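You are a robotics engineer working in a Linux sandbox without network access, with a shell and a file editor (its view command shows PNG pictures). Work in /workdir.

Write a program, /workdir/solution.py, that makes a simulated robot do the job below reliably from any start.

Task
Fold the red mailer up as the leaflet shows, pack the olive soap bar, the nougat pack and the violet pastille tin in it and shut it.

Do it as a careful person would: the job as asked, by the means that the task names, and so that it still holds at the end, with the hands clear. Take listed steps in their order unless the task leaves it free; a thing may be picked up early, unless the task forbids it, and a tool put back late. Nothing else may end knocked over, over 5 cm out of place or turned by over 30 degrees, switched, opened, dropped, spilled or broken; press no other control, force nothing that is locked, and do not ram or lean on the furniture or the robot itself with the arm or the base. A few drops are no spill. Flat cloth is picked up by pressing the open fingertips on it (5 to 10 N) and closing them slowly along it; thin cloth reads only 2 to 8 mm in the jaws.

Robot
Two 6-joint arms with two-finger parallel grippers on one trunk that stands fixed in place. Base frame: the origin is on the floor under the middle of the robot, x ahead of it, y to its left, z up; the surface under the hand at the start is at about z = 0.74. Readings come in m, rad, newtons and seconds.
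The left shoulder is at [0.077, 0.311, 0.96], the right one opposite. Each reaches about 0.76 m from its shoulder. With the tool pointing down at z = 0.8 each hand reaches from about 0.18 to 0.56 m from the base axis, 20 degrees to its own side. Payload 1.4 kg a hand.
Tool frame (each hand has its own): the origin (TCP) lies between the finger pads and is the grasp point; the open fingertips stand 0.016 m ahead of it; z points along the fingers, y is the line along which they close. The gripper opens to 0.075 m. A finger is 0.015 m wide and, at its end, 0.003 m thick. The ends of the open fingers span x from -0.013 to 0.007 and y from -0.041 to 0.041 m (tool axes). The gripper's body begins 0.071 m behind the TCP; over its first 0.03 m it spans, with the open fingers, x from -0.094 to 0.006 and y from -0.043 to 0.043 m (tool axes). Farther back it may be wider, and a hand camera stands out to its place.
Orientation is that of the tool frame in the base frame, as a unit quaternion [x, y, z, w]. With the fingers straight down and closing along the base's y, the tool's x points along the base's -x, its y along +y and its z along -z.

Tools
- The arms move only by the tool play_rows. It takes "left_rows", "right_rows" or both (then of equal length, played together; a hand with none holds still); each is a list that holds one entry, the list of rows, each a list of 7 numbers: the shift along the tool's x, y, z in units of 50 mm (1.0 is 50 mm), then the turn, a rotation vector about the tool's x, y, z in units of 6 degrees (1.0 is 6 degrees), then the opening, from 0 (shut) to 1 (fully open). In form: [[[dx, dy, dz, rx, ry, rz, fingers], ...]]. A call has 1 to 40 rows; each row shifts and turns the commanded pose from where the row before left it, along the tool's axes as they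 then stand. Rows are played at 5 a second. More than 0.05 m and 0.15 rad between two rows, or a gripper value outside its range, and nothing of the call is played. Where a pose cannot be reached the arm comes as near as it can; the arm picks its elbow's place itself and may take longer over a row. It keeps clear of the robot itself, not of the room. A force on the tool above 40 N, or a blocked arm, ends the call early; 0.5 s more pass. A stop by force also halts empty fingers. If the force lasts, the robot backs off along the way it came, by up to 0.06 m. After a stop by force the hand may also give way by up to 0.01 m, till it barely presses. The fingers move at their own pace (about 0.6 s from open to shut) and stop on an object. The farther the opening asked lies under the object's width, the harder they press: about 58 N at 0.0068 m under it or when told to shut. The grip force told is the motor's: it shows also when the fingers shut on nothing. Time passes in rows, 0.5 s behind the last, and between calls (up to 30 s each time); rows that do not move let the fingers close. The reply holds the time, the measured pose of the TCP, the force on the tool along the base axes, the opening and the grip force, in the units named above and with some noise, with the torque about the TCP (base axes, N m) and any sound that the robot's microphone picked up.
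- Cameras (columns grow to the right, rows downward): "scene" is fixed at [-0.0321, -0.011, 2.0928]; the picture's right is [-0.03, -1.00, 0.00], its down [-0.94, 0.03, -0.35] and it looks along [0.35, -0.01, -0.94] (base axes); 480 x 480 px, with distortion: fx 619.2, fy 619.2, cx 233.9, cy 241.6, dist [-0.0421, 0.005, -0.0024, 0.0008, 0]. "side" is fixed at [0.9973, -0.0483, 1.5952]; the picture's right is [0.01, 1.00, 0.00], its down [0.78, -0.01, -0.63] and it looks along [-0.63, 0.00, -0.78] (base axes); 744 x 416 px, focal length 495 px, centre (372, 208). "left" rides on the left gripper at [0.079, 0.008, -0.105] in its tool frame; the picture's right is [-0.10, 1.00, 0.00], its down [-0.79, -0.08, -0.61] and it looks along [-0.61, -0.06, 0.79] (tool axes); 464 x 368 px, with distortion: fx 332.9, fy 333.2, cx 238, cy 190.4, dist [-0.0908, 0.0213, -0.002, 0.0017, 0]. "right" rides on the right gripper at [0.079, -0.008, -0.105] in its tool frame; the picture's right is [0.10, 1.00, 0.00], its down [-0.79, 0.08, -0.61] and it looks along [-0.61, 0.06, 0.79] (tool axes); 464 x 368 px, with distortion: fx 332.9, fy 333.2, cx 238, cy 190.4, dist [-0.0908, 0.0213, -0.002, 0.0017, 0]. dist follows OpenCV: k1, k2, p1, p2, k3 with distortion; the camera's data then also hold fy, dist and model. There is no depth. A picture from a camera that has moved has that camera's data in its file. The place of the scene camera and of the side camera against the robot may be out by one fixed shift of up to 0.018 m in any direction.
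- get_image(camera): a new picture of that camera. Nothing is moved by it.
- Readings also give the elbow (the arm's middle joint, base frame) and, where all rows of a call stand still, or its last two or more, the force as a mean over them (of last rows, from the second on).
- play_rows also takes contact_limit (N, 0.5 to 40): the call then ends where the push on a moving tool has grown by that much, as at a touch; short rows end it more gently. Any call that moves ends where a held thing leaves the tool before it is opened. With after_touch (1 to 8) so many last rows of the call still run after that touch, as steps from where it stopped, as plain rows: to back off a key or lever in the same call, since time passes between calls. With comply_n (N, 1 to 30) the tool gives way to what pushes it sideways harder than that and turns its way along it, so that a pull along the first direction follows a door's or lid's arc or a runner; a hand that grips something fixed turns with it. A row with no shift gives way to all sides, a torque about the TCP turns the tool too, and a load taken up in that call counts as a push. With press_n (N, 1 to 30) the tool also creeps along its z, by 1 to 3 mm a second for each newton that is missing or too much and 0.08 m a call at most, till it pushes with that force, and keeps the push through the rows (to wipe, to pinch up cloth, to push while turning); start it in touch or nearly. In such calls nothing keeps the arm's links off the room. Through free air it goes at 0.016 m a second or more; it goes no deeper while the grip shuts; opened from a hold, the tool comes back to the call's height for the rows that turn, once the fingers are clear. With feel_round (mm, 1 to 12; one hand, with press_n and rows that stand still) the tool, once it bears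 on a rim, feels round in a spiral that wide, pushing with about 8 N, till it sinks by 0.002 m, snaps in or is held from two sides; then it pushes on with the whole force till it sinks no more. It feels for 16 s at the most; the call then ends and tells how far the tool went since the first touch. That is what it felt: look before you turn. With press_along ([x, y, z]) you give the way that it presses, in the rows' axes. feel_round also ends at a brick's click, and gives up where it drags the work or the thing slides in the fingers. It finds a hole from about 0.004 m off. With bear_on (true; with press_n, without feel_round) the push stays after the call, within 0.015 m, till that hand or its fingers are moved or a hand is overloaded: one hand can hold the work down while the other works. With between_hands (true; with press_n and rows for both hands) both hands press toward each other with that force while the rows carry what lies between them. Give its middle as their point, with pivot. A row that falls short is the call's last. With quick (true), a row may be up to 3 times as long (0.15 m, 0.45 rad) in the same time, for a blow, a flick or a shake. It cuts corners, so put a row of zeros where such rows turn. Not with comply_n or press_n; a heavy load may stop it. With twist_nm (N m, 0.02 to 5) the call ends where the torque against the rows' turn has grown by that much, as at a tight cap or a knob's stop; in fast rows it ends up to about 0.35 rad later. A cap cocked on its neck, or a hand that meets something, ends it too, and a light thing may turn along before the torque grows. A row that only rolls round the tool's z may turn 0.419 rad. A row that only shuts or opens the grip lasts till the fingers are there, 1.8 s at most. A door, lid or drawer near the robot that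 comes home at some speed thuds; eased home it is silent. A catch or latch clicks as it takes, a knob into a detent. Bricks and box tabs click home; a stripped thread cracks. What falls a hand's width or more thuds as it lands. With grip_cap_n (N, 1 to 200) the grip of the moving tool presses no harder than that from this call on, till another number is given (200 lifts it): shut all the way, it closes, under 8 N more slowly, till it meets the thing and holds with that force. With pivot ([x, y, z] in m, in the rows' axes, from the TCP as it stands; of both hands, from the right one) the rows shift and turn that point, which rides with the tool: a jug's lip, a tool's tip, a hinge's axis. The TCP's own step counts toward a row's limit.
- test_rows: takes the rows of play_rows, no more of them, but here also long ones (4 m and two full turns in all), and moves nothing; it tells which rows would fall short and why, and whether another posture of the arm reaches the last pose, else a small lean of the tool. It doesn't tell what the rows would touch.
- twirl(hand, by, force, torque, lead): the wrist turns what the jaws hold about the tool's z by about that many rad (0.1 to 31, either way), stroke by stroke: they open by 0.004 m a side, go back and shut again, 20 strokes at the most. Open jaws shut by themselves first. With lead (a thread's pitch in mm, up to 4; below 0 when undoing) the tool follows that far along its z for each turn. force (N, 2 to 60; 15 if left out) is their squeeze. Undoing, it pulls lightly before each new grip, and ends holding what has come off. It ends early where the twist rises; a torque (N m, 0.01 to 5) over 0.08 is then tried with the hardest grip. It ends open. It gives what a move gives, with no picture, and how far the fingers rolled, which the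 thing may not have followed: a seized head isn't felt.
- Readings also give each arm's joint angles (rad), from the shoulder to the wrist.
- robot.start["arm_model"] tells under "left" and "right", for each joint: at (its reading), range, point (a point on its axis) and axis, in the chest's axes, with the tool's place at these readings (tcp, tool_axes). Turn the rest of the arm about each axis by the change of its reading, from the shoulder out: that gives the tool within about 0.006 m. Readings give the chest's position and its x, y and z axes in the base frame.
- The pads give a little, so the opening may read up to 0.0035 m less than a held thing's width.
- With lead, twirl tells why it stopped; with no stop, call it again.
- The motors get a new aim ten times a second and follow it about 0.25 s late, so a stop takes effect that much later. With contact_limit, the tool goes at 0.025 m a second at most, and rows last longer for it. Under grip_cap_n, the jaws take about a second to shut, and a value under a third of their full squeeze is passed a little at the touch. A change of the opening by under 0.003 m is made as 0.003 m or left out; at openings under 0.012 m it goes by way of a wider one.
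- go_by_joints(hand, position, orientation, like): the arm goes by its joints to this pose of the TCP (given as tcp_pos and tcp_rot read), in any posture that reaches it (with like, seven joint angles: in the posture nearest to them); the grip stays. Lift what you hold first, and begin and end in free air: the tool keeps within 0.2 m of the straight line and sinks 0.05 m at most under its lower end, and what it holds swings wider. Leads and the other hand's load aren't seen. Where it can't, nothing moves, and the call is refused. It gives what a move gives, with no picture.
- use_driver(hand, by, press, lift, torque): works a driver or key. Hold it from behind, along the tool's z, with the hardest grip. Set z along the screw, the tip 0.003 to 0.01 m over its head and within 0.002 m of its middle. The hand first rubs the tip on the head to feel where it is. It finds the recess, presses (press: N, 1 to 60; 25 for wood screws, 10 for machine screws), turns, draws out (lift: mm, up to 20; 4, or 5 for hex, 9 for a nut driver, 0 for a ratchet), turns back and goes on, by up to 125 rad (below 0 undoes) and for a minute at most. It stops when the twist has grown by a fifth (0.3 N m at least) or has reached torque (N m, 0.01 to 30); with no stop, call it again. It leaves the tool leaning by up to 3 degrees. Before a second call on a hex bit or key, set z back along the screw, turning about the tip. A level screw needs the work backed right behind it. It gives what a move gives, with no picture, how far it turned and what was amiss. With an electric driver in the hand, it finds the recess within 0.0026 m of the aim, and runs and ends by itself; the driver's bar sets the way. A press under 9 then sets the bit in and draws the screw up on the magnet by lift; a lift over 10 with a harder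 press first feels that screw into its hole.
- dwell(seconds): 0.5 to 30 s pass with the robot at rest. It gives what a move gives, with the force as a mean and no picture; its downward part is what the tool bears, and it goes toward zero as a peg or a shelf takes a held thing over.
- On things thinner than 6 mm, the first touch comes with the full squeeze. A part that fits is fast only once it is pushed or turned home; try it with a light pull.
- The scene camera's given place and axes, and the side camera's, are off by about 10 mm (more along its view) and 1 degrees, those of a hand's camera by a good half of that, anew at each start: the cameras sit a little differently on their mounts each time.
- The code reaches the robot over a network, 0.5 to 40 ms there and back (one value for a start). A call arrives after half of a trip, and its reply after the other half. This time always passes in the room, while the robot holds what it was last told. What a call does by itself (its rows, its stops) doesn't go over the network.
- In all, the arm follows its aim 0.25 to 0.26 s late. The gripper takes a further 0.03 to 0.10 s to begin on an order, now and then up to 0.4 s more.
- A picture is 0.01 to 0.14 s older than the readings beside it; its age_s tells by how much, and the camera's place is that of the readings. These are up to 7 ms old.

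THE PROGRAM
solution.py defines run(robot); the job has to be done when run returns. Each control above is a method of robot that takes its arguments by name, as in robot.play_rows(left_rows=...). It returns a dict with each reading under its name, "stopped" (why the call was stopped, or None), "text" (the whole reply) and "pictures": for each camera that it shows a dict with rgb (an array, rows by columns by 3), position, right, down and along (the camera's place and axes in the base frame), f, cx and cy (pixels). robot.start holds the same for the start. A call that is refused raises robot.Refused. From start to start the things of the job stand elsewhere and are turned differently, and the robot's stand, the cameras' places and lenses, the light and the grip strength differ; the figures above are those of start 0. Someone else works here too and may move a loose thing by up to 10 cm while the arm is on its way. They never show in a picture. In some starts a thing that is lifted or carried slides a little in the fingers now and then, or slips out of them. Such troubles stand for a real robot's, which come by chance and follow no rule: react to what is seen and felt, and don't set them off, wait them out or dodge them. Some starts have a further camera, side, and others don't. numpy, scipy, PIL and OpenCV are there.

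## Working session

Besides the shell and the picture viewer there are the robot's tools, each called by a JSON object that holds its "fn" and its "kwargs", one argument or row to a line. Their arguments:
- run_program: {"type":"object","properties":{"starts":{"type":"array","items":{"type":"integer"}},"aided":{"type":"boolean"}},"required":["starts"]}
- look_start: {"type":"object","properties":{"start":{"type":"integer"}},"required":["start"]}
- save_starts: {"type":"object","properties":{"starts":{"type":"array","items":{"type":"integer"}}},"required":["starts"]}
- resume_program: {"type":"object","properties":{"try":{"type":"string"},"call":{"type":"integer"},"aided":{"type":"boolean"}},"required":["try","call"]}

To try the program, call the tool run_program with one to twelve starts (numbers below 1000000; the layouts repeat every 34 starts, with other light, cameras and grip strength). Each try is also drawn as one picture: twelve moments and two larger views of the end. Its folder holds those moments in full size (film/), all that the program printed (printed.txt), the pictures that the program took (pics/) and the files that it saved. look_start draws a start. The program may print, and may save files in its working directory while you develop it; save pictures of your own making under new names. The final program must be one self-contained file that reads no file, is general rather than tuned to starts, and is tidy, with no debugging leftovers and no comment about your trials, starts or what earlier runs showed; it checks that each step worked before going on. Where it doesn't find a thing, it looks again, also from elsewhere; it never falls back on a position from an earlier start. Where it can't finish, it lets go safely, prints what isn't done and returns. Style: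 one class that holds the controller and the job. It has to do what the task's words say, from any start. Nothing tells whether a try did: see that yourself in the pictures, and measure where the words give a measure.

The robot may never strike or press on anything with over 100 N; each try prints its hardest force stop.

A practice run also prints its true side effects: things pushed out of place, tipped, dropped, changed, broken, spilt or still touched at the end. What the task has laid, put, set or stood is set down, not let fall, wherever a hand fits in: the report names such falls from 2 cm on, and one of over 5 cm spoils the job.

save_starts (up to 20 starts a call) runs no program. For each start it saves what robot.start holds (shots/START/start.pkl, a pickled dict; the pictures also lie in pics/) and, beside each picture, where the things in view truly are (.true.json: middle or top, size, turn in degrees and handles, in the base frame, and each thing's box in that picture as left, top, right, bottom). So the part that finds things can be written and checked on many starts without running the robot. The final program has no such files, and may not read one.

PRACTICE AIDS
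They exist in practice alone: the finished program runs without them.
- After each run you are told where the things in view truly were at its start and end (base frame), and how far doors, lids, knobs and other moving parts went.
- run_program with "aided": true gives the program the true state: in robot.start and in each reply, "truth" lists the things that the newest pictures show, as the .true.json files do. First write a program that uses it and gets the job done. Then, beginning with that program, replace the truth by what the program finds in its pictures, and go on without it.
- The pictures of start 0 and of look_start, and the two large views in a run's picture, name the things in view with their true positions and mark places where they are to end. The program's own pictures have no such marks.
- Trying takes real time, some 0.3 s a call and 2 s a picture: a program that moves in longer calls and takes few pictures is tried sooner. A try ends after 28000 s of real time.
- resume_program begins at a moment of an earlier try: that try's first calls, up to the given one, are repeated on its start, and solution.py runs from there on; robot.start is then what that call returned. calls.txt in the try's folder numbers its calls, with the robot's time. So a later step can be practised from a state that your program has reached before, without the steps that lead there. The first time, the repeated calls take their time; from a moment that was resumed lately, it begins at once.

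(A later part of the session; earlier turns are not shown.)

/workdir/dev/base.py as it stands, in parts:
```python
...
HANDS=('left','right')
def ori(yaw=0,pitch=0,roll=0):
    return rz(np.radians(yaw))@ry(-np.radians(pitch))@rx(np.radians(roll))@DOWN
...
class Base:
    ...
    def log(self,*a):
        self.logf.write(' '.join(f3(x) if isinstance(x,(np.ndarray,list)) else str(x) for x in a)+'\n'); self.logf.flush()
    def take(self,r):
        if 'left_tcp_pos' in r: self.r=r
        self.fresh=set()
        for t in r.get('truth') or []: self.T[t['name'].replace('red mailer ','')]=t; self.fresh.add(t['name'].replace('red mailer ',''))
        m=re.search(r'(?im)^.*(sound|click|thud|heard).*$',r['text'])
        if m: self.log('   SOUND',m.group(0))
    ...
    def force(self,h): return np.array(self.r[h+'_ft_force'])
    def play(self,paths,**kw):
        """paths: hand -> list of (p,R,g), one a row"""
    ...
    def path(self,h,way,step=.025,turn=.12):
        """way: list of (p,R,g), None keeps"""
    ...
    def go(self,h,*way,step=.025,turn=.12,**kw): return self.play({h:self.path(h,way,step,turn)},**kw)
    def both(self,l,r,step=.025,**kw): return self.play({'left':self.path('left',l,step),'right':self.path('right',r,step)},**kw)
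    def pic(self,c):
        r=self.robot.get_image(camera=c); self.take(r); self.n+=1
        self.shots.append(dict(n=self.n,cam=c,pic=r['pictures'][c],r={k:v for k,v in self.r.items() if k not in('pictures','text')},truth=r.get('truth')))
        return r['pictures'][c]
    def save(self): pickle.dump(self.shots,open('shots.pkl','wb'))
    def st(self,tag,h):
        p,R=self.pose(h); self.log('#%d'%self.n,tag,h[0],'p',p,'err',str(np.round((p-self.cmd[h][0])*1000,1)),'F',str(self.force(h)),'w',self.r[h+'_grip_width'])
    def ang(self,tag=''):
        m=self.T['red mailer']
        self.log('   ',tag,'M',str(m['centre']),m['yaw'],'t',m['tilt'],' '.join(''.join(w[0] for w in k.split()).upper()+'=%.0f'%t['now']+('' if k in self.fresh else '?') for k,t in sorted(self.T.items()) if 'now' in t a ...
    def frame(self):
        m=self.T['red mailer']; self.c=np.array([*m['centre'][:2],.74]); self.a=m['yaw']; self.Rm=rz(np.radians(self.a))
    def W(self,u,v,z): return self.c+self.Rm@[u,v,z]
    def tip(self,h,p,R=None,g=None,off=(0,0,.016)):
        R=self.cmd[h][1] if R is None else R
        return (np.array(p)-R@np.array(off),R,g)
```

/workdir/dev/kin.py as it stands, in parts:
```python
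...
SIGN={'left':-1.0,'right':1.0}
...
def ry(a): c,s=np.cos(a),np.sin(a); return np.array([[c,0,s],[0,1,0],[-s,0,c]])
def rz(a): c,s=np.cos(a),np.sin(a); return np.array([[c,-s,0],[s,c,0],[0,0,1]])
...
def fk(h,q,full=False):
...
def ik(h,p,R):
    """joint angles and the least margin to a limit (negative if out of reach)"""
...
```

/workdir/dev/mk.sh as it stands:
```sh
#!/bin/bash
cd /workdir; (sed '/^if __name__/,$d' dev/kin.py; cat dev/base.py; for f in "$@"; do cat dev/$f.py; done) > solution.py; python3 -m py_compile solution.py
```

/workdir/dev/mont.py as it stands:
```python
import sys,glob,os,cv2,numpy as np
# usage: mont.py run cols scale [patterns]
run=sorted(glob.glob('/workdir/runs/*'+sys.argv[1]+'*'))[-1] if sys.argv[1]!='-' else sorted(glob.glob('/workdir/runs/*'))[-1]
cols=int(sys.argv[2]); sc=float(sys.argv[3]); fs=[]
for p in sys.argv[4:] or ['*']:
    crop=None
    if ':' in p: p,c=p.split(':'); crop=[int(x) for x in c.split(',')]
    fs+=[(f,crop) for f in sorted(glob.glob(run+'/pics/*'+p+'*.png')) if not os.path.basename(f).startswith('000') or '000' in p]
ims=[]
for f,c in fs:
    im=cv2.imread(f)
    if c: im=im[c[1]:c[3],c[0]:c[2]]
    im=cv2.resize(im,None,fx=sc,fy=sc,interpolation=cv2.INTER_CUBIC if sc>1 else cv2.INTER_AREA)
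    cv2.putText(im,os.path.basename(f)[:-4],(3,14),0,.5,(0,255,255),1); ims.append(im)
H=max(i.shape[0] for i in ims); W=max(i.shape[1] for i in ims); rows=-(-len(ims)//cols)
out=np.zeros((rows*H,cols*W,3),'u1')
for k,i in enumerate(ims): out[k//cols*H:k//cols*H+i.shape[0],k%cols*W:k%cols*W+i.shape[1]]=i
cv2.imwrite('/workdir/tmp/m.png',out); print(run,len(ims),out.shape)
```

View /workdir/tmp/m.png

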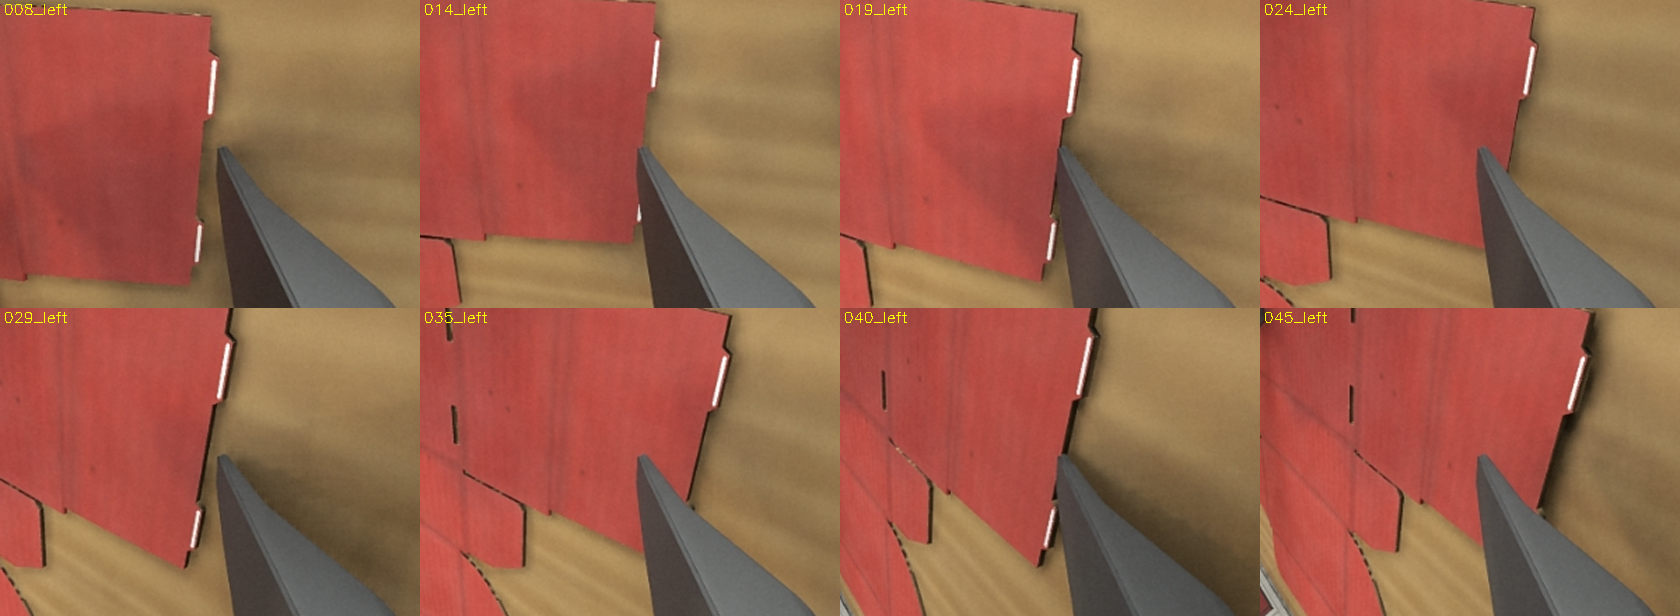

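```bash
cd /workdir
cat > dev/e2.py <<'E'
def run(robot):
    J=Base(robot)
    J.both([([.33,.25,.95],ori(0))],[([.33,-.25,.95],ori(0))])
    J.pic('side'); J.frame(); W=J.W
    a=J.a+90
    Hd=ori(a+20,0,0)
    c=(0,.0375,.016)
    J.both([J.tip('left',W(-.245,0,.10),ori(a,0,-20),1,c)],[J.tip('right',W(.05,0,.08),Hd,0)])
    J.go('right',J.tip('right',W(.05,0,-.022),Hd,0),step=.015)
    J.st('hold','right')
    for roll,uu in ((10,.18),(30,.18),(45,.18),(60,.18)):
        R=ori(a,0,-roll); J.log('== roll',roll,uu)
        J.go('left',J.tip('left',W(-.235,0,.03),R,1,c))
        J.go('left',J.tip('left',W(-.23,0,-.003),R,1,c),J.tip('left',W(-uu,0,-.002),R,1,c),step=.006); J.st('in','left'); J.pic('left'); J.ang()
        for z in (.01,.02,.035):
            J.go('left',J.tip('left',W(-uu,0,z),R,1,c),step=.008); J.st('z%.3f'%z,'left'); J.ang()
        J.pic('left'); J.ang()
        if J.T['left outer wall']['now']>3: break
        J.go('left',J.tip('left',W(-.25,0,.035),R,1,c)); J.ang('free')
    for t in (30,45,60,75,90):
        r=.08 if t<40 else .06; s=np.radians(t)
        J.go('left',J.tip('left',W(-.0933-r*np.cos(s),0,r*np.sin(s)),R,1,c),step=.01); J.st('arc%d'%t,'left')
        if t in (45,90): J.pic('side')
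        J.ang()
    J.go('left',(J.cmd['left'][0]+[0,.12,.0],)); J.pic('side'); J.ang('free')
    J.take(robot.dwell(seconds=10)); J.ang('later')
    J.save()
E
dev/mk.sh e2
```

```text
(no output)
```

{"fn": "run_program", "kwargs": {
  "starts": [6],
  "aided": true
}}

```text
start 6: the program ran to its end; ended at 39 s after 29 calls; force stops 0; side effects: gift mailer is still touched; picture: runs/008_start6/film.png
truly, at the start (base frame, m): red mailer middle [0.417, -0.08, 0.741], turned -90.0 degrees; olive soap bar middle [0.566, 0.16, 0.748], turned -23.0 degrees; red mailer inside top [0.421, -0.08, 0.743], turned -90.0 degrees; nougat pack middle [0.536, -0.344, 0.748], turned -64.0 degrees; violet pastille tin middle [0.382, 0.238, 0.748], turned -32.0 degrees; red mailer right front ear middle [0.333, -0.194, 0.741], turned to -0.0 degrees (shut 90.0, open 0.0); red mailer front wall middle [0.332, -0.08, 0.741], turned to 0.0 degrees (shut 90.0, open 0.0); red mailer left front ear middle [0.333, 0.034, 0.741], turned to -0.0 degrees (shut 90.0, open 0.0); red mailer right outer wall middle [0.417, -0.205, 0.741], turned to -0.0 degrees (shut 90.0, open 0.0); red mailer right wall top middle [0.417, -0.24, 0.741], turned to 0.0 degrees (shut 90.0, open 0.0); red mailer left wall top middle [0.417, 0.08, 0.741], turned to 0.0 degrees (shut 90.0, open 0.0); red mailer left inner wall middle [0.417, 0.114, 0.741], turned to 0.0 degrees (shut 90.0, open 0.0); red mailer left outer wall middle [0.417, 0.045, 0.741], turned to -0.0 degrees (shut 90.0, open 0.0); red mailer right inner wall middle [0.417, -0.274, 0.741], turned to 0.0 degrees (shut 90.0, open 0.0); red mailer right back ear middle [0.501, -0.194, 0.741], turned to 0.0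 degrees (shut 90.0, open 0.0); red mailer back wall middle [0.503, -0.08, 0.741], turned to -0.0 degrees (shut 90.0, open 0.0)
truly, at the end (base frame, m): red mailer middle [0.42, -0.099, 0.741], turned -89.0 degrees; olive soap bar middle [0.566, 0.16, 0.748], turned -23.0 degrees; red mailer inside top [0.424, -0.099, 0.743], turned -89.0 degrees; nougat pack middle [0.536, -0.344, 0.748], turned -64.0 degrees; violet pastille tin middle [0.382, 0.238, 0.748], turned -32.0 degrees; red mailer left inner wall middle [0.415, 0.084, 0.767], turned to 46.2 degrees (shut 90.0, open 0.0); red mailer right outer wall middle [0.423, -0.224, 0.742], turned to 0.0 degrees (shut 90.0, open 0.0); red mailer back wall middle [0.506, -0.097, 0.741], turned to -0.0 degrees (shut 90.0, open 0.0); red mailer front wall middle [0.335, -0.101, 0.742], turned to 0.0 degrees (shut 90.0, open 0.0); red mailer left wall top middle [0.416, 0.061, 0.742], turned to 4.1 degrees (shut 90.0, open 0.0); red mailer right back ear middle [0.507, -0.21, 0.742], turned to 0.0 degrees (shut 90.0, open 0.0); red mailer right front ear middle [0.339, -0.215, 0.742], turned to 0.0 degrees (shut 90.0, open 0.0); red mailer left outer wall middle [0.417, 0.026, 0.742], turned to 0.6 degrees (shut 90.0, open 0.0); red mailer right wall top middle [0.424, -0.259, 0.742], turned to 0.0 degrees (shut 90.0, open 0.0); red mailer left back ear middle [0.501, 0.017, 0.742], turned to 0.0 degrees (shut 90.0, open 0.0); red mailer left front ear middle [0.333, 0.013, 0.742], turned to 0.0 degrees (shut 90.0, open 0.0)
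truly, parts that move: red mailer right front ear turns from 90 (shut) to 0 (open) degrees: -0 at the start, -0 to -0 on the way, 0 at the end; red mailer front wall turns from 90 (shut) to 0 (open) degrees: 0 at the start, 0 to 0 on the way, 0 at the end; red mailer left front ear turns from 90 (shut) to 0 (open) degrees: -0 at the start, -0 to -0 on the way, 0 at the end; red mailer right outer wall turns from 90 (shut) to 0 (open) degrees: -0 at the start, -0 to -0 on the way, 0 at the end; red mailer right wall top turns from 90 (shut) to 0 (open) degrees: 0 at the start, 0 to 0 on the way, 0 at the end; red mailer left wall top turns from 90 (shut) to 0 (open) degrees: 0 at the start, 0 to 16.3 on the way, 4.1 at the end; red mailer left inner wall turns from 90 (shut) to 0 (open) degrees: 0 at the start, 0 to 95.6 on the way, 46.2 at the end; red mailer left outer wall turns from 90 (shut) to 0 (open) degrees: -0 at the start, -0 to 9 on the way, 0.6 at the end
```

```bash
cd /workdir; cat $(ls -d runs/* | tail -1)/log.txt; python3 dev/mont.py - 4 1.2 left:160,40,460,260 side:220,90,520,310
```

```text
#4 hold r p [0.4175 -0.1292 0.7592] err [ 0.5  0.8 25.2] F [ 2.5  1.4 10.4] w 0.0
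== roll 10 0.18
#6 in l p [0.4162 0.0905 0.7582] err [-0.8 24.7 -2.1] F [-2.4  6.4  1. ] w 0.075
     M [0.417, -0.08, 0.741] -90.0 t 0 
#8 z0.010 l p [0.4162 0.0905 0.7619] err [ -0.8  24.7 -10.4] F [-1.2  4.8 -1.8] w 0.075
     M [0.417, -0.08, 0.741] -90.0 t 0 LOW=1
#9 z0.020 l p [0.4121 0.0796 0.7738] err [-4.9 13.8 -8.5] F [-1.   1.2 -1.5] w 0.075
     M [0.417, -0.08, 0.741] -90.0 t 0 LIW=1
#10 z0.035 l p [0.4156 0.0710 0.7923] err [-1.4  5.2 -5. ] F [-1.1  0.3 -1.2] w 0.075
     M [0.417, -0.08, 0.741] -90.0 t 0 LIW=1
     M [0.417, -0.08, 0.741] -90.0 t 0 LIW=1
    free M [0.417, -0.08, 0.741] -90.0 t 0 LIW=1
== roll 30 0.18
#14 in l p [0.4209 0.1020 0.7711] err [ 3.9 26.5  0.5] F [-4.6  8.2  4.2] w 0.075
     M [0.417, -0.08, 0.741] -90.0 t 0 
#16 z0.010 l p [0.4211 0.1022 0.7728] err [ 4.1 26.7 -9.8] F [3.  5.5 0.7] w 0.075
     M [0.417, -0.08, 0.741] -90.0 t 0 
#17 z0.020 l p [0.4175 0.0989 0.7791] err [  0.5  23.4 -13.5] F [ 2.8  3.6 -2.7] w 0.075
     M [0.417, -0.083, 0.741] -89.0 t 0 LIW=1 LOW=2 LWT=1
#18 z0.035 l p [0.4173 0.0971 0.7953] err [  0.3  21.6 -12.3] F [ 0.8  3.5 -0.5] w 0.075
     M [0.417, -0.083, 0.741] -89.0 t 0 LIW=6 LOW=5 LWT=6
     M [0.417, -0.083, 0.741] -89.0 t 0 LIW=6 LOW=5 LWT=6
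#20 arc30 l p [0.4168 0.0865 0.8014] err [ -0.2  28.4 -11.2] F [0.6 5.7 0.5] w 0.075
     M [0.418, -0.088, 0.741] -89.0 t 0 LIW=13 LOW=1 LWT=13
#21 arc45 l p [0.4182 0.0657 0.8102] err [ 1.2 34.4 -4.8] F [-2.5  8.5  4.1] w 0.075
     M [0.42, -0.099, 0.741] -89.0 t 0 LIW=23 LWT=16
#23 arc60 l p [0.4185 0.0503 0.8243] err [ 1.5 31.5 -0.3] F [2.  7.5 6.7] w 0.075
     M [0.42, -0.099, 0.741] -89.0 t 0 LIW=48 LWT=12
#24 arc75 l p [0.4149 0.0148 0.8274] err [-2.1 10.4 -3.2] F [-3.3  3.3  2.3] w 0.075
     M [0.42, -0.099, 0.741] -89.0 t 0 LIW=80 LOW=3 LWT=16
#25 arc90 l p [0.4151 -0.0029 0.8296] err [-1.9  8.3 -3. ] F [-3.8  3.3  0.5] w 0.075
     M [0.42, -0.099, 0.741] -89.0 t 0 LIW=96 LOW=9 LWT=16
    free M [0.42, -0.099, 0.741] -89.0 t 0 LIW=46 LWT=4
    later M [0.42, -0.099, 0.741] -89.0 t 0 LIW=46 LWT=4
/workdir/runs/008_start6 8 (528, 1440, 3)
```

View /workdir/tmp/m.png

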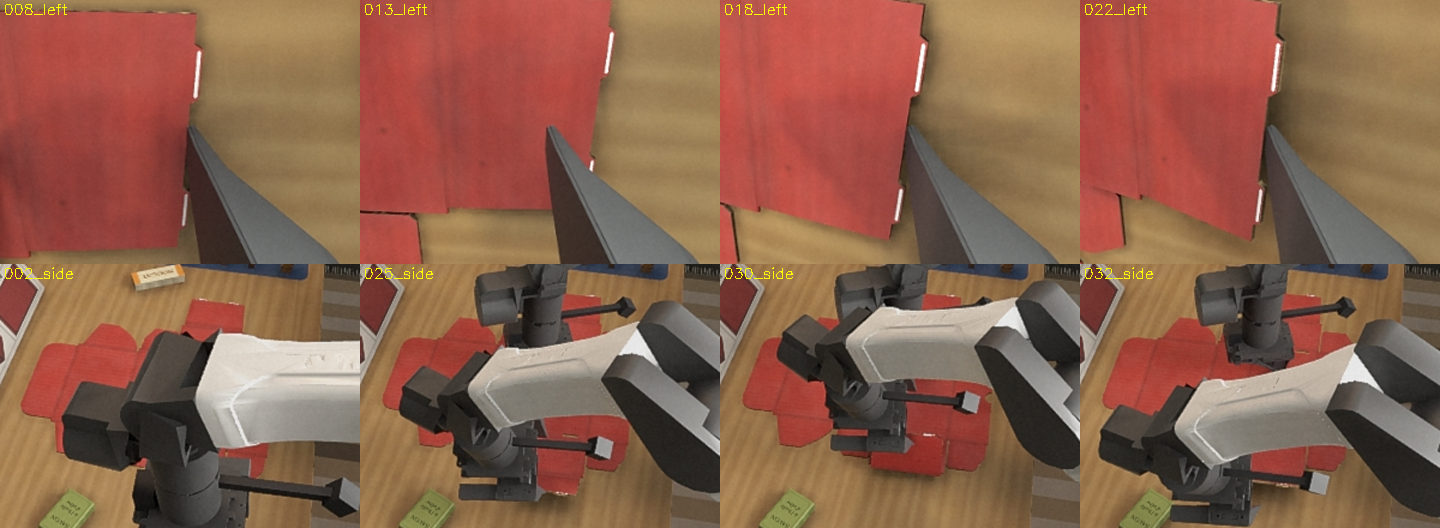

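```bash
cd /workdir
cat > dev/e3.py <<'E'
def run(robot):
    J=Base(robot); J.pic('scene'); J.frame(); W=J.W
    a=J.a+90
    J.cmd['right']=(J.cmd['right'][0]-[0,0,.025],J.cmd['right'][1])
    R=ori(a,0,-25)
    J.go('left',J.tip('left',W(-.25,0,.05),R,0))
    for top,dw in ((100,0),(100,8),(125,0),(150,0),(175,0),(185,5)):
        way=[J.tip('left',W(-.163-.045*np.cos(s)-.004*np.sin(s),0,.045*np.sin(s)-.004*np.cos(s)),R,0) for s in np.radians(np.linspace(35,top+8,10))]
        J.go('left',*way); J.st('top%d'%top,'left')
        if dw: J.take(robot.dwell(seconds=dw))
        J.ang('held')
        J.go('left',*way[::-1]); J.ang('free')
        if top==150: J.pic('left')
    J.pic('scene'); J.pic('left');J.ang()
    J.save()
E
dev/mk.sh e3
```

```text
(no output)
```

{"fn": "resume_program", "kwargs": {
  "try": "008_start6",
  "call": 27,
  "aided": true
}}

```text
start 6: the program ran to its end; ended at 75 s after 19 calls; force stops 0; side effects: gift mailer is still touched; picture: runs/009_start6/film.png
truly, at the start (base frame, m): red mailer middle [0.417, -0.08, 0.741], turned -90.0 degrees; olive soap bar middle [0.566, 0.16, 0.748], turned -23.0 degrees; red mailer inside top [0.421, -0.08, 0.743], turned -90.0 degrees; nougat pack middle [0.536, -0.344, 0.748], turned -64.0 degrees; violet pastille tin middle [0.382, 0.238, 0.748], turned -32.0 degrees; red mailer right front ear middle [0.333, -0.194, 0.741], turned to -0.0 degrees (shut 90.0, open 0.0); red mailer front wall middle [0.332, -0.08, 0.741], turned to 0.0 degrees (shut 90.0, open 0.0); red mailer left front ear middle [0.333, 0.034, 0.741], turned to -0.0 degrees (shut 90.0, open 0.0); red mailer right outer wall middle [0.417, -0.205, 0.741], turned to -0.0 degrees (shut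 90.0, open 0.0); red mailer right wall top middle [0.417, -0.24, 0.741], turned to 0.0 degrees (shut 90.0, open 0.0); red mailer left wall top middle [0.417, 0.08, 0.741], turned to 0.0 degrees (shut 90.0, open 0.0); red mailer left inner wall middle [0.417, 0.114, 0.741], turned to 0.0 degrees (shut 90.0, open 0.0); red mailer left outer wall middle [0.417, 0.045, 0.741], turned to -0.0 degrees (shut 90.0, open 0.0); red mailer right inner wall middle [0.417, -0.274, 0.741], turned to 0.0 degrees (shut 90.0, open 0.0); red mailer right back ear middle [0.501, -0.194, 0.741], turned to 0.0 degrees (shut 90.0, open 0.0); red mailer back wall middle [0.503, -0.08, 0.741], turned to -0.0 degrees (shut 90.0, open 0.0)
truly, at the end (base frame, m): red mailer middle [0.42, -0.099, 0.741], turned -89.0 degrees; olive soap bar middle [0.566, 0.16, 0.748], turned -23.0 degrees; red mailer inside top [0.424, -0.099, 0.743], turned -89.0 degrees; nougat pack middle [0.536, -0.344, 0.748], turned -64.0 degrees; violet pastille tin middle [0.382, 0.238, 0.748], turned -32.0 degrees; red mailer left inner wall middle [0.416, 0.058, 0.773], turned to 91.1 degrees (shut 90.0, open 0.0); red mailer left wall top middle [0.416, 0.061, 0.742], turned to 11.0 degrees (shut 90.0, open 0.0); red mailer right outer wall middle [0.423, -0.224, 0.742], turned to 0.0 degrees (shut 90.0, open 0.0); red mailer back wall middle [0.506, -0.097, 0.741], turned to -0.0 degrees (shut 90.0, open 0.0); red mailer front wall middle [0.335, -0.101, 0.742], turned to 0.0 degrees (shut 90.0, open 0.0); red mailer left outer wall middle [0.417, 0.026, 0.741], turned to -0.0 degrees (shut 90.0, open 0.0); red mailer right back ear middle [0.507, -0.21, 0.742], turned to 0.0 degrees (shut 90.0, open 0.0);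 red mailer right front ear middle [0.339, -0.215, 0.742], turned to 0.0 degrees (shut 90.0, open 0.0); red mailer right wall top middle [0.424, -0.259, 0.742], turned to -0.0 degrees (shut 90.0, open 0.0); red mailer left back ear middle [0.501, 0.017, 0.742], turned to 0.0 degrees (shut 90.0, open 0.0); red mailer left front ear middle [0.333, 0.013, 0.742], turned to 0.0 degrees (shut 90.0, open 0.0)
truly, parts that move: red mailer right front ear turns from 90 (shut) to 0 (open) degrees: -0 at the start, -0 to -0 on the way, 0 at the end; red mailer front wall turns from 90 (shut) to 0 (open) degrees: 0 at the start, 0 to 0 on the way, 0 at the end; red mailer left front ear turns from 90 (shut) to 0 (open) degrees: -0 at the start, -0 to -0 on the way, 0 at the end; red mailer right outer wall turns from 90 (shut) to 0 (open) degrees: -0 at the start, -0 to -0 on the way, 0 at the end; red mailer right wall top turns from 90 (shut) to 0 (open) degrees: 0 at the start, 0 to 0 on the way, -0 at the end; red mailer left wall top turns from 90 (shut) to 0 (open) degrees: 0 at the start, 0 to 24.3 on the way, 11 at the end; red mailer left inner wall turns from 90 (shut) to 0 (open) degrees: 0 at the start, 0 to 154.5 on the way, 91.1 at the end; red mailer left outer wall turns from 90 (shut) to 0 (open) degrees: -0 at the start, -0 to 9 on the way, -0 at the end
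```

```bash
cd /workdir; cat $(ls -d runs/* | tail -1)/log.txt; tail -22 runs/008_start6/calls.txt | tr '\n' ';'
```

```text
#3 top100 l p [0.4151 0.0649 0.8018] err [-2.1  4.3  3.3] F [-1.2  1.5 -0.2] w 0.0
    held M [0.42, -0.099, 0.741] -89.0 t 0 LIW=72 LOW=2 LWT=8
    free M [0.42, -0.099, 0.741] -89.0 t 0 LIW=46 LWT=4
#5 top100 l p [0.4155 0.0643 0.8035] err [-1.7  3.7  5. ] F [-1.6  1.6  0.7] w 0.0
    held M [0.42, -0.099, 0.741] -89.0 t 0 LIW=73 LOW=3 LWT=8
    free M [0.42, -0.099, 0.741] -89.0 t 0 LIW=46 LWT=4
#7 top125 l p [0.4146 0.0484 0.7957] err [-2.9  5.4  5.6] F [-3.1  3.6  1.6] w 0.0
    held M [0.42, -0.099, 0.741] -89.0 t 0 LIW=94 LWT=12
    free M [0.42, -0.099, 0.741] -89.0 t 0 LIW=48 LWT=4
#9 top150 l p [0.4155 0.0335 0.7829] err [-2.2  3.   7.8] F [-3.6  3.2  1.8] w 0.0
    held M [0.42, -0.099, 0.741] -89.0 t 0 LIW=125 LWT=12
    free M [0.42, -0.099, 0.741] -89.0 t 0 LIW=63 LWT=4
#12 top175 l p [0.4161 0.0242 0.7697] err [-1.7 -1.4 13.6] F [-3.9  2.1  4.7] w 0.0
    held M [0.42, -0.099, 0.741] -89.0 t 0 LIW=154 LWT=13
    free M [0.42, -0.099, 0.741] -89.0 t 0 LIW=80 LWT=4
#14 top185 l p [0.4176 0.0234 0.7653] err [-0.2 -2.6 17. ] F [-2.1  1.   5.2] w 0.0
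    held M [0.42, -0.099, 0.741] -89.0 t 0 LIW=154 LWT=24
    free M [0.42, -0.099, 0.741] -89.0 t 0 LIW=91 LWT=11
     M [0.42, -0.099, 0.741] -89.0 t 0 LIW=91 LWT=11
8 12.2 s play_rows;9 13.1 s play_rows;10 14.0 s play_rows;11 14.0 s get_image;12 15.2 s play_rows;13 16.3 s play_rows;14 19.8 s play_rows;15 19.8 s get_image;16 20.7 s play_rows;17 21.6 s play_rows;18 22.6 s play_rows;19 22.6 s get_image;20 23.5 s play_rows;21 24.6 s play_rows;22 24.6 s get_image;23 25.5 s play_rows;24 26.4 s play_rows;25 27.4 s play_rows;26 27.4 s get_image;27 28.9 s play_rows;28 28.9 s get_image;29 39.4 s dwell;
```

```bash
cd /workdir; cat > dev/e3.py <<'E'
def run(robot):
    J=Base(robot); J.pic('scene'); J.frame(); W=J.W
    a=J.a+90
    J.cmd['right']=(J.cmd['right'][0]-[0,0,.025],J.cmd['right'][1])
    R=ori(a,0,-25)
    J.go('left',J.tip('left',W(-.25,0,.05),R,0))
    for top,dw in ((140,0),(140,0),(140,0),(140,3),(140,10),(140,30),(140,30),(175,0),(175,3),(175,10),(175,30),(200,0),(200,10)):
        way=[J.tip('left',W(-.163-.045*np.cos(s)-.004*np.sin(s),0,.045*np.sin(s)-.004*np.cos(s)),R,0) for s in np.radians(np.linspace(35,top+8,10))]
        J.go('left',*way); J.log('top',top,'dwell',dw,str(J.force('left')))
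        if dw: J.take(robot.dwell(seconds=dw))
        J.ang('held')
        J.go('left',*way[::-1]); J.ang('free')
    J.take(robot.dwell(seconds=30)); J.ang('later')
    J.save()
E
dev/mk.sh e3
```

```text
(no output)
```

{"fn": "resume_program", "kwargs": {
  "try": "008_start6",
  "call": 27,
  "aided": true
}}

```text
start 6: the program ran to its end; ended at 256 s after 37 calls; force stops 0; side effects: gift mailer is still touched; picture: runs/010_start6/film.png
truly, at the start (base frame, m): red mailer middle [0.417, -0.08, 0.741], turned -90.0 degrees; olive soap bar middle [0.566, 0.16, 0.748], turned -23.0 degrees; red mailer inside top [0.421, -0.08, 0.743], turned -90.0 degrees; nougat pack middle [0.536, -0.344, 0.748], turned -64.0 degrees; violet pastille tin middle [0.382, 0.238, 0.748], turned -32.0 degrees; red mailer right front ear middle [0.333, -0.194, 0.741], turned to -0.0 degrees (shut 90.0, open 0.0); red mailer front wall middle [0.332, -0.08, 0.741], turned to 0.0 degrees (shut 90.0, open 0.0); red mailer left front ear middle [0.333, 0.034, 0.741], turned to -0.0 degrees (shut 90.0, open 0.0); red mailer right outer wall middle [0.417, -0.205, 0.741], turned to -0.0 degrees (shut 90.0, open 0.0); red mailer right wall top middle [0.417, -0.24, 0.741], turned to 0.0 degrees (shut 90.0, open 0.0); red mailer left wall top middle [0.417, 0.08, 0.741], turned to 0.0 degrees (shut 90.0, open 0.0); red mailer left inner wall middle [0.417, 0.114, 0.741], turned to 0.0 degrees (shut 90.0, open 0.0); red mailer left outer wall middle [0.417, 0.045, 0.741], turned to -0.0 degrees (shut 90.0, open 0.0); red mailer right inner wall middle [0.417, -0.274, 0.741], turned to 0.0 degrees (shut 90.0, open 0.0); red mailer right back ear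 middle [0.501, -0.194, 0.741], turned to 0.0 degrees (shut 90.0, open 0.0); red mailer back wall middle [0.503, -0.08, 0.741], turned to -0.0 degrees (shut 90.0, open 0.0)
truly, at the end (base frame, m): red mailer middle [0.42, -0.099, 0.741], turned -89.0 degrees; olive soap bar middle [0.566, 0.16, 0.748], turned -23.0 degrees; red mailer inside top [0.424, -0.098, 0.743], turned -89.0 degrees; nougat pack middle [0.536, -0.344, 0.748], turned -64.0 degrees; violet pastille tin middle [0.382, 0.238, 0.748], turned -32.0 degrees; red mailer left inner wall middle [0.416, 0.056, 0.773], turned to 92.9 degrees (shut 90.0, open 0.0); red mailer left wall top middle [0.416, 0.061, 0.742], turned to 12.5 degrees (shut 90.0, open 0.0); red mailer right outer wall middle [0.423, -0.224, 0.742], turned to 0.0 degrees (shut 90.0, open 0.0); red mailer back wall middle [0.506, -0.096, 0.741], turned to -0.0 degrees (shut 90.0, open 0.0); red mailer front wall middle [0.335, -0.101, 0.742], turned to 0.0 degrees (shut 90.0, open 0.0); red mailer left outer wall middle [0.417, 0.026, 0.742], turned to 0.0 degrees (shut 90.0, open 0.0); red mailer right back ear middle [0.507, -0.21, 0.742], turned to 0.0 degrees (shut 90.0, open 0.0); red mailer right front ear middle [0.339, -0.214, 0.742], turned to 0.0 degrees (shut 90.0, open 0.0); red mailer right wall top middle [0.424, -0.258, 0.742], turned to -0.0 degrees (shut 90.0, open 0.0); red mailer left back ear middle [0.501, 0.017, 0.742], turned to 0.0 degrees (shut 90.0, open 0.0); red mailer left front ear middle [0.333, 0.013, 0.742], turned to 0.0 degrees (shut 90.0, open 0.0)
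truly, parts that move: red mailer right front ear turns from 90 (shut) to 0 (open) degrees: -0 at the start, -0 to -0 on the way, 0 at the end; red mailer front wall turns from 90 (shut) to 0 (open) degrees: 0 at the start, 0 to 0 on the way, 0 at the end; red mailer left front ear turns from 90 (shut) to 0 (open) degrees: -0 at the start, -0 to -0 on the way, 0 at the end; red mailer right outer wall turns from 90 (shut) to 0 (open) degrees: -0 at the start, -0 to -0 on the way, 0 at the end; red mailer right wall top turns from 90 (shut) to 0 (open) degrees: 0 at the start, 0 to 0 on the way, -0 at the end; red mailer left wall top turns from 90 (shut) to 0 (open) degrees: 0 at the start, 0 to 25.8 on the way, 12.5 at the end; red mailer left inner wall turns from 90 (shut) to 0 (open) degrees: 0 at the start, 0 to 154.6 on the way, 92.9 at the end; red mailer left outer wall turns from 90 (shut) to 0 (open) degrees: -0 at the start, -0 to 1 on the way, 0 at the end
```

```bash
cd /workdir; sed 's/M \[.*t 0//' $(ls -d runs/* | tail -1)/log.txt | paste - - - 
```

```text
top 140 dwell 0 [-1.5  2.5  1.1]	    held  LIW=109 LWT=13	    free  LIW=54 LWT=4
top 140 dwell 0 [-1.6  2.2  1.9]	    held  LIW=110 LWT=11	    free  LIW=57 LWT=4
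top 140 dwell 0 [-2.8  2.3  2.7]	    held  LIW=113 LWT=10	    free  LIW=60 LWT=4
top 140 dwell 3 [-3.2  2.3  2.6]	    held  LIW=115 LWT=10	    free  LIW=66 LWT=4
top 140 dwell 10 [-1.2  1.1  2.6]	    held  LIW=115 LWT=10	    free  LIW=68 LWT=4
top 140 dwell 30 [0.3 0.6 3.9]	    held  LIW=116 LWT=9	    free  LIW=68 LWT=4
top 140 dwell 30 [-6.9  4.5  2.7]	    held  LIW=116 LWT=9	    free  LIW=68 LOW=1 LWT=4
top 175 dwell 0 [-2.   1.8  4.8]	    held  LIW=154 LWT=15	    free  LIW=80 LWT=4
top 175 dwell 3 [-2.8  1.3  4. ]	    held  LIW=154 LWT=14	    free  LIW=90 LWT=4
top 175 dwell 10 [-2.7  1.   3.7]	    held  LIW=154 LWT=15	    free  LIW=93 LWT=4
top 175 dwell 30 [-3.5  2.6  3.8]	    held  LIW=155 LWT=15	    free  LIW=93 LWT=4
top 200 dwell 0 [-2.   3.3  8.9]	    held  LIW=154 LWT=26	    free  LIW=93 LWT=10
top 200 dwell 10 [-0.9  1.7  8.7]	    held  LIW=154 LWT=26	    free  LIW=93 LWT=12
    later  LIW=93 LWT=12		
```

```bash
cd /workdir
cat > dev/e2.py <<'E'
def run(robot):
    J=Base(robot)
    J.both([([.33,.25,.95],ori(0))],[([.33,-.25,.95],ori(0))])
    J.pic('scene'); J.frame(); W=J.W
    a=J.a+90
    Hd=ori(a,0,15)
    c=(0,.0375,.016)
    J.both([J.tip('left',W(-.245,0,.10),ori(a,0,-20),1,c)],[J.tip('right',W(.04,0,.08),Hd,0)])
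    J.go('right',J.tip('right',W(.04,0,-.03),Hd,0),step=.015)
    J.st('hold','right')
    for roll,u0,v in ((70,.225,0),(60,.138,-.085),(45,.138,.08)):
        R=ori(a,0,-roll); J.log('== roll',roll,u0,v)
        T=lambda du,z:J.tip('left',W(-u0+du,v,z),R,1,c)
        J.go('left',T(-.012,.05))
        J.go('left',T(-.008,-.006),T(.035,-.004),step=.006); J.st('in','left'); J.pic('left'); J.ang()
        for z in (.012,-.01,.016,-.012,.02,-.012):
            J.go('left',T(.035,z),step=.008 if z>0 else .04); J.st('z%.3f'%z,'left'); J.ang()
        J.pic('left')
        J.go('left',T(.035,.03),step=.008); J.st('up','left'); J.ang()
        J.pic('left')
        J.go('left',T(-.02,.03),T(-.02,.06)); J.ang('free')
    J.save()
E
dev/mk.sh e2
```

```text
(no output)
```

{"fn": "run_program", "kwargs": {
  "starts": [6],
  "aided": true
}}

```text
start 6: the program ran to its end; ended at 52 s after 43 calls; force stops 0; side effects: gift mailer is still touched; picture: runs/011_start6/film.png
truly, at the start (base frame, m): red mailer middle [0.417, -0.08, 0.741], turned -90.0 degrees; olive soap bar middle [0.566, 0.16, 0.748], turned -23.0 degrees; red mailer inside top [0.421, -0.08, 0.743], turned -90.0 degrees; nougat pack middle [0.536, -0.344, 0.748], turned -64.0 degrees; violet pastille tin middle [0.382, 0.238, 0.748], turned -32.0 degrees; red mailer right front ear middle [0.333, -0.194, 0.741], turned to -0.0 degrees (shut 90.0, open 0.0); red mailer front wall middle [0.332, -0.08, 0.741], turned to 0.0 degrees (shut 90.0, open 0.0); red mailer left front ear middle [0.333, 0.034, 0.741], turned to -0.0 degrees (shut 90.0, open 0.0); red mailer right outer wall middle [0.417, -0.205, 0.741], turned to -0.0 degrees (shut 90.0, open 0.0); red mailer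 right wall top middle [0.417, -0.24, 0.741], turned to 0.0 degrees (shut 90.0, open 0.0); red mailer left wall top middle [0.417, 0.08, 0.741], turned to 0.0 degrees (shut 90.0, open 0.0); red mailer left inner wall middle [0.417, 0.114, 0.741], turned to 0.0 degrees (shut 90.0, open 0.0); red mailer left outer wall middle [0.417, 0.045, 0.741], turned to -0.0 degrees (shut 90.0, open 0.0); red mailer right inner wall middle [0.417, -0.274, 0.741], turned to 0.0 degrees (shut 90.0, open 0.0); red mailer right back ear middle [0.501, -0.194, 0.741], turned to 0.0 degrees (shut 90.0, open 0.0); red mailer back wall middle [0.503, -0.08, 0.741], turned to -0.0 degrees (shut 90.0, open 0.0)
truly, at the end (base frame, m): red mailer middle [0.424, -0.089, 0.741], turned -87.0 degrees; olive soap bar middle [0.566, 0.16, 0.748], turned -23.0 degrees; red mailer inside top [0.428, -0.089, 0.743], turned -87.0 degrees; nougat pack middle [0.536, -0.344, 0.748], turned -64.0 degrees; violet pastille tin middle [0.382, 0.238, 0.748], turned -32.0 degrees; red mailer right outer wall middle [0.43, -0.214, 0.742], turned to 0.0 degrees (shut 90.0, open 0.0); red mailer back wall middle [0.51, -0.084, 0.741], turned to -0.0 degrees (shut 90.0, open 0.0); red mailer front wall middle [0.339, -0.093, 0.742], turned to 0.0 degrees (shut 90.0, open 0.0); red mailer left back ear middle [0.502, 0.029, 0.741], turned to 0.0 degrees (shut 90.0, open 0.0); red mailer right back ear middle [0.514, -0.198, 0.742], turned to 0.0 degrees (shut 90.0, open 0.0); red mailer right front ear middle [0.346, -0.207, 0.742], turned to 0.0 degrees (shut 90.0, open 0.0); red mailer left wall top middle [0.416, 0.071, 0.742], turned to -0.0 degrees (shut 90.0, open 0.0); red mailer right wall top middle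 [0.432, -0.249, 0.742], turned to -0.0 degrees (shut 90.0, open 0.0); red mailer left outer wall middle [0.418, 0.036, 0.742], turned to 0.0 degrees (shut 90.0, open 0.0); red mailer left inner wall middle [0.414, 0.105, 0.742], turned to 0.0 degrees (shut 90.0, open 0.0); red mailer left lid wing middle [0.588, 0.025, 0.742], turned to 0.0 degrees (shut 90.0, open 0.0)
truly, parts that move: red mailer right front ear turns from 90 (shut) to 0 (open) degrees: -0 at the start, -0 to -0 on the way, 0 at the end; red mailer front wall turns from 90 (shut) to 0 (open) degrees: 0 at the start, 0 to 0 on the way, 0 at the end; red mailer left front ear turns from 90 (shut) to 0 (open) degrees: -0 at the start, -0 to 1.2 on the way, -0 at the end; red mailer right outer wall turns from 90 (shut) to 0 (open) degrees: -0 at the start, -0 to -0 on the way, 0 at the end; red mailer right wall top turns from 90 (shut) to 0 (open) degrees: 0 at the start, 0 to 0 on the way, -0 at the end; red mailer left wall top turns from 90 (shut) to 0 (open) degrees: 0 at the start, -0.1 to 0.1 on the way, -0 at the end; red mailer left inner wall turns from 90 (shut) to 0 (open) degrees: 0 at the start, -0.1 to 0.1 on the way, 0 at the end; red mailer left outer wall turns from 90 (shut) to 0 (open) degrees: -0 at the start, -0 to -0 on the way, 0 at the end
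```

```bash
cd /workdir; cat > dev/lg <<'E'
#!/bin/bash
cd /workdir; sed -e ':a;N;$!ba;s/\n    */ | /g' $(ls -d runs/*$1* | tail -1)/log.txt | sed 's/\[0\./[./g; s/ 0\./ ./g; s/  */ /g'
E
chmod +x dev/lg; dev/lg; python3 dev/mont.py - 3 1.2 left:160,40,460,260
```

```text
#4 hold r p [.4172 -0.1246 .7576] err [ .2 -0.5 32.1] F [-5.7 -4.1 15.8] w .0
== roll 70 .225 0
#6 in l p [.4259 .1168 .7863] err [8.9 4.6 9.6] F [2.6 4.8 2.7] w .0745 | M [.417, -0.08, .741] -90.0 t 0 
#8 z0.012 l p [.4150 .1134 .7914] err [-2. 1.2 -1.3] F [ 1.6 .3 -1.6] w .075 | M [.417, -0.08, .741] -90.0 t 0 
#9 z-0.010 l p [.4184 .1133 .7888] err [ 1.4 1.1 18.1] F [-7.6 .9 10.3] w .0745 | M [.417, -0.08, .741] -90.0 t 0 
#10 z0.016 l p [.4147 .1128 .7957] err [-2.3 .6 -1. ] F [ 1.7 .4 -1. ] w .075 | M [.417, -0.08, .741] -90.0 t 0 
#11 z-0.012 l p [.4207 .1117 .7885] err [ 3.7 -0.5 19.8] F [-6.2 .5 9.7] w .0745 | M [.417, -0.08, .741] -90.0 t 0 
#12 z0.020 l p [.4151 .1123 .8008] err [-1.9 .1 .1] F [ 1.3 .5 -1.8] w .075 | M [.417, -0.08, .741] -90.0 t 0 
#13 z-0.012 l p [.4205 .1115 .7886] err [ 3.5 -0.7 19.9] F [-7.3 -0.6 10. ] w .0745 | M [.417, -0.08, .741] -90.0 t 0 
#15 up l p [.4157 .1121 .8098] err [-1.3 -0.1 -0.9] F [ 1.1 .3 -2. ] w .075 | M [.417, -0.08, .741] -90.0 t 0 | free M [.417, -0.08, .741] -90.0 t 0 
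== roll 60 .138 -0.085
#19 in l p [.3355 .0312 .7869] err [ 3.5 13.1 10.4] F [-2.1 15.1 12.1] w .0747 | M [.417, -0.084, .741] -86.0 t 0 LFE=1
#21 z0.012 l p [.3358 .0298 .7890] err [ 3.8 11.7 -3.5] F [1.6 7.1 .7] w .075 | M [.417, -0.084, .741] -86.0 t 0 LFE=1
#22 z-0.010 l p [.3346 .0279 .7862] err [ 2.6 9.8 15.7] F [-4.1 15.2 17.5] w .0745 | M [.418, -0.086, .741] -85.0 t 0 LFE=1
#23 z0.016 l p [.3332 .0267 .7894] err [ 1.2 8.6 -7.1] F [-1.3 5. -0.1] w .075 | M [.418, -0.086, .741] -85.0 t 0 LFE=1
#24 z-0.012 l p [.3321 .0256 .7860] err [ .1 7.5 17.5] F [-6.1 12.2 20.3] w .0745 | M [.419, -0.088, .741] -84.0 t 0 
#25 z0.020 l p [.3293 .0189 .8008] err [-2.7 .8 .3] F [-1.2 . .9] w .075 | M [.419, -0.088, .741] -84.0 t 0 LFE=1
#26 z-0.012 l p [.3326 .0180 .7887] err [ .6 -0.1 20.2] F [-4.8 6.6 13.7] w .0745 | M [.419, -0.088, .741] -84.0 t 0 
#28 up l p [.3315 .0174 .8112] err [-0.5 -0.7 .7] F [ 1.9 .1 -1.9] w .075 | M [.419, -0.088, .741] -84.0 t 0 | free M [.419, -0.088, .741] -84.0 t 0 
== roll 45 .138 .08
#32 in l p [.5048 .0272 .7824] err [ 7.8 19.4 8.6] F [-3.1 7. 3.1] w .075 | M [.421, -0.088, .741] -85.0 t 0 
#34 z0.012 l p [.5032 .0266 .7838] err [ 6.2 18.8 -6. ] F [ 4.5 3.1 -0.1] w .075 | M [.421, -0.088, .741] -85.0 t 0 
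#35 z-0.010 l p [.5040 .0256 .7818] err [ 7. 17.8 14. ] F [3.2 4.3 6.1] w .075 | M [.421, -0.088, .741] -85.0 t 0 
#36 z0.016 l p [.5018 .0258 .7839] err [ 4.8 18. -9.9] F [ 3.1 4.2 -0.8] w .075 | M [.421, -0.088, .741] -85.0 t 0 
#37 z-0.012 l p [.5056 .0235 .7813] err [ 8.6 15.7 15.5] F [-1.9 6. 6.7] w .075 | M [.423, -0.089, .741] -87.0 t 0 
#38 z0.020 l p [.4945 .0151 .7883] err [-2.5 7.3 -9.5] F [ . -0.2 -0.6] w .075 | M [.424, -0.089, .741] -87.0 t 0 
#39 z-0.012 l p [.4967 .0114 .7846] err [-0.3 3.6 18.8] F [-8.6 4.4 6.6] w .075 | M [.424, -0.089, .741] -87.0 t 0 
#41 up l p [.4957 .0082 .8051] err [-1.3 .4 -2.7] F [-0.3 .2 -1.3] w .075 | M [.424, -0.089, .741] -87.0 t 0 | free M [.424, -0.089, .741] -87.0 t 0 
/workdir/runs/011_start6 9 (792, 1080, 3)
```

View /workdir/tmp/m.png

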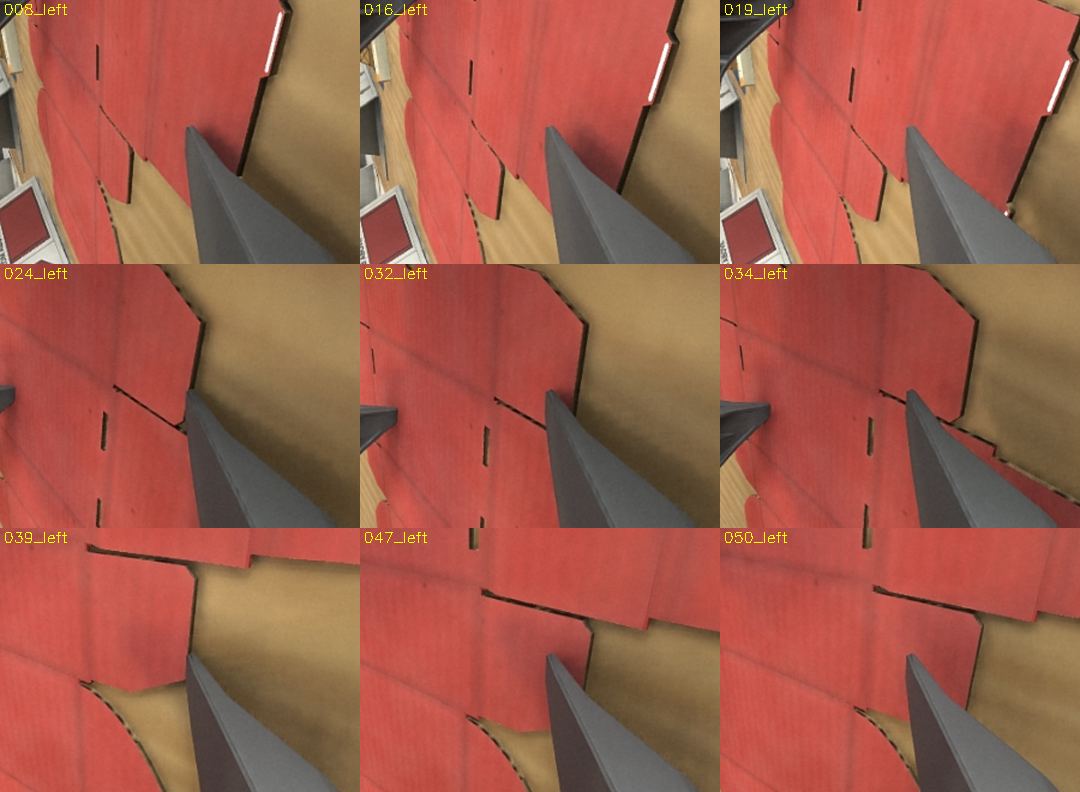

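```bash
cd /workdir
cat > dev/e4.py <<'E'
def run(robot):
    J=Base(robot)
    park={'left':([.25,.42,.98],ori(0)),'right':([.25,-.42,.98],ori(0))}
    J.both([park['left']],[park['right']])
    J.pic('scene'); J.pic('side'); J.frame(); W=J.W
    rng=np.random.default_rng(1)
    for h in HANDS:
        s=SIGN[h]; k=0; q0=ik(h,*J.cmd[h])[0]
        cands=[]
        while len(cands)<16:
            yaw=s*rng.uniform(-60,150); R=rz(np.radians(s*rng.uniform(0,100)))@ry(-np.radians(rng.uniform(0,50))); 
            z=R@[0,0,-1]; R=Rot.align_vectors([z],[[0,0,-1]])[0].as_matrix()@ori(yaw)
            d=R@[-.45,0,.89]
            if d[2]>-.5: continue
            cam=W(rng.uniform(-.1,.1),rng.uniform(-.05,.12),0)-d*rng.uniform(.2,.3)
            p=cam-R@[.079,0,-.105]
            q,m=ik(h,p,R)
            if m>.1 and p[2]>.81 and cam[2]>.84 and cam[0]>.22 and -s*p[1]>-.15 and p[0]>.25: cands.append((q,p,R))
        while cands:
            i=int(np.argmin([np.abs(c[0]-q0).max() for c in cands])); q,p,R=cands.pop(i)
            n=int(np.abs(q-q0).max()/.07)+2
            rows=[]
            for t in np.linspace(0,1,n+1)[1:]:
                a,b=fk(h,q0+(q-q0)*t); rows.append((a,b,1))
            J.play({h:J.path(h,rows,.045,.14)}); J.take(robot.dwell(seconds=.5)); J.pic(h); q0=q
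        q=ik(h,*[np.array(x) for x in park[h]])[0]
        J.go(h,(J.cmd[h][0]+[0,0,.05],))
        q0=ik(h,*J.cmd[h])[0]
        J.play({h:J.path(h,[(*fk(h,q0+(q-q0)*t),1) for t in np.linspace(0,1,30)[1:]],.045,.14)})
    J.save()
E
dev/mk.sh e4
```

```text
(no output)
```

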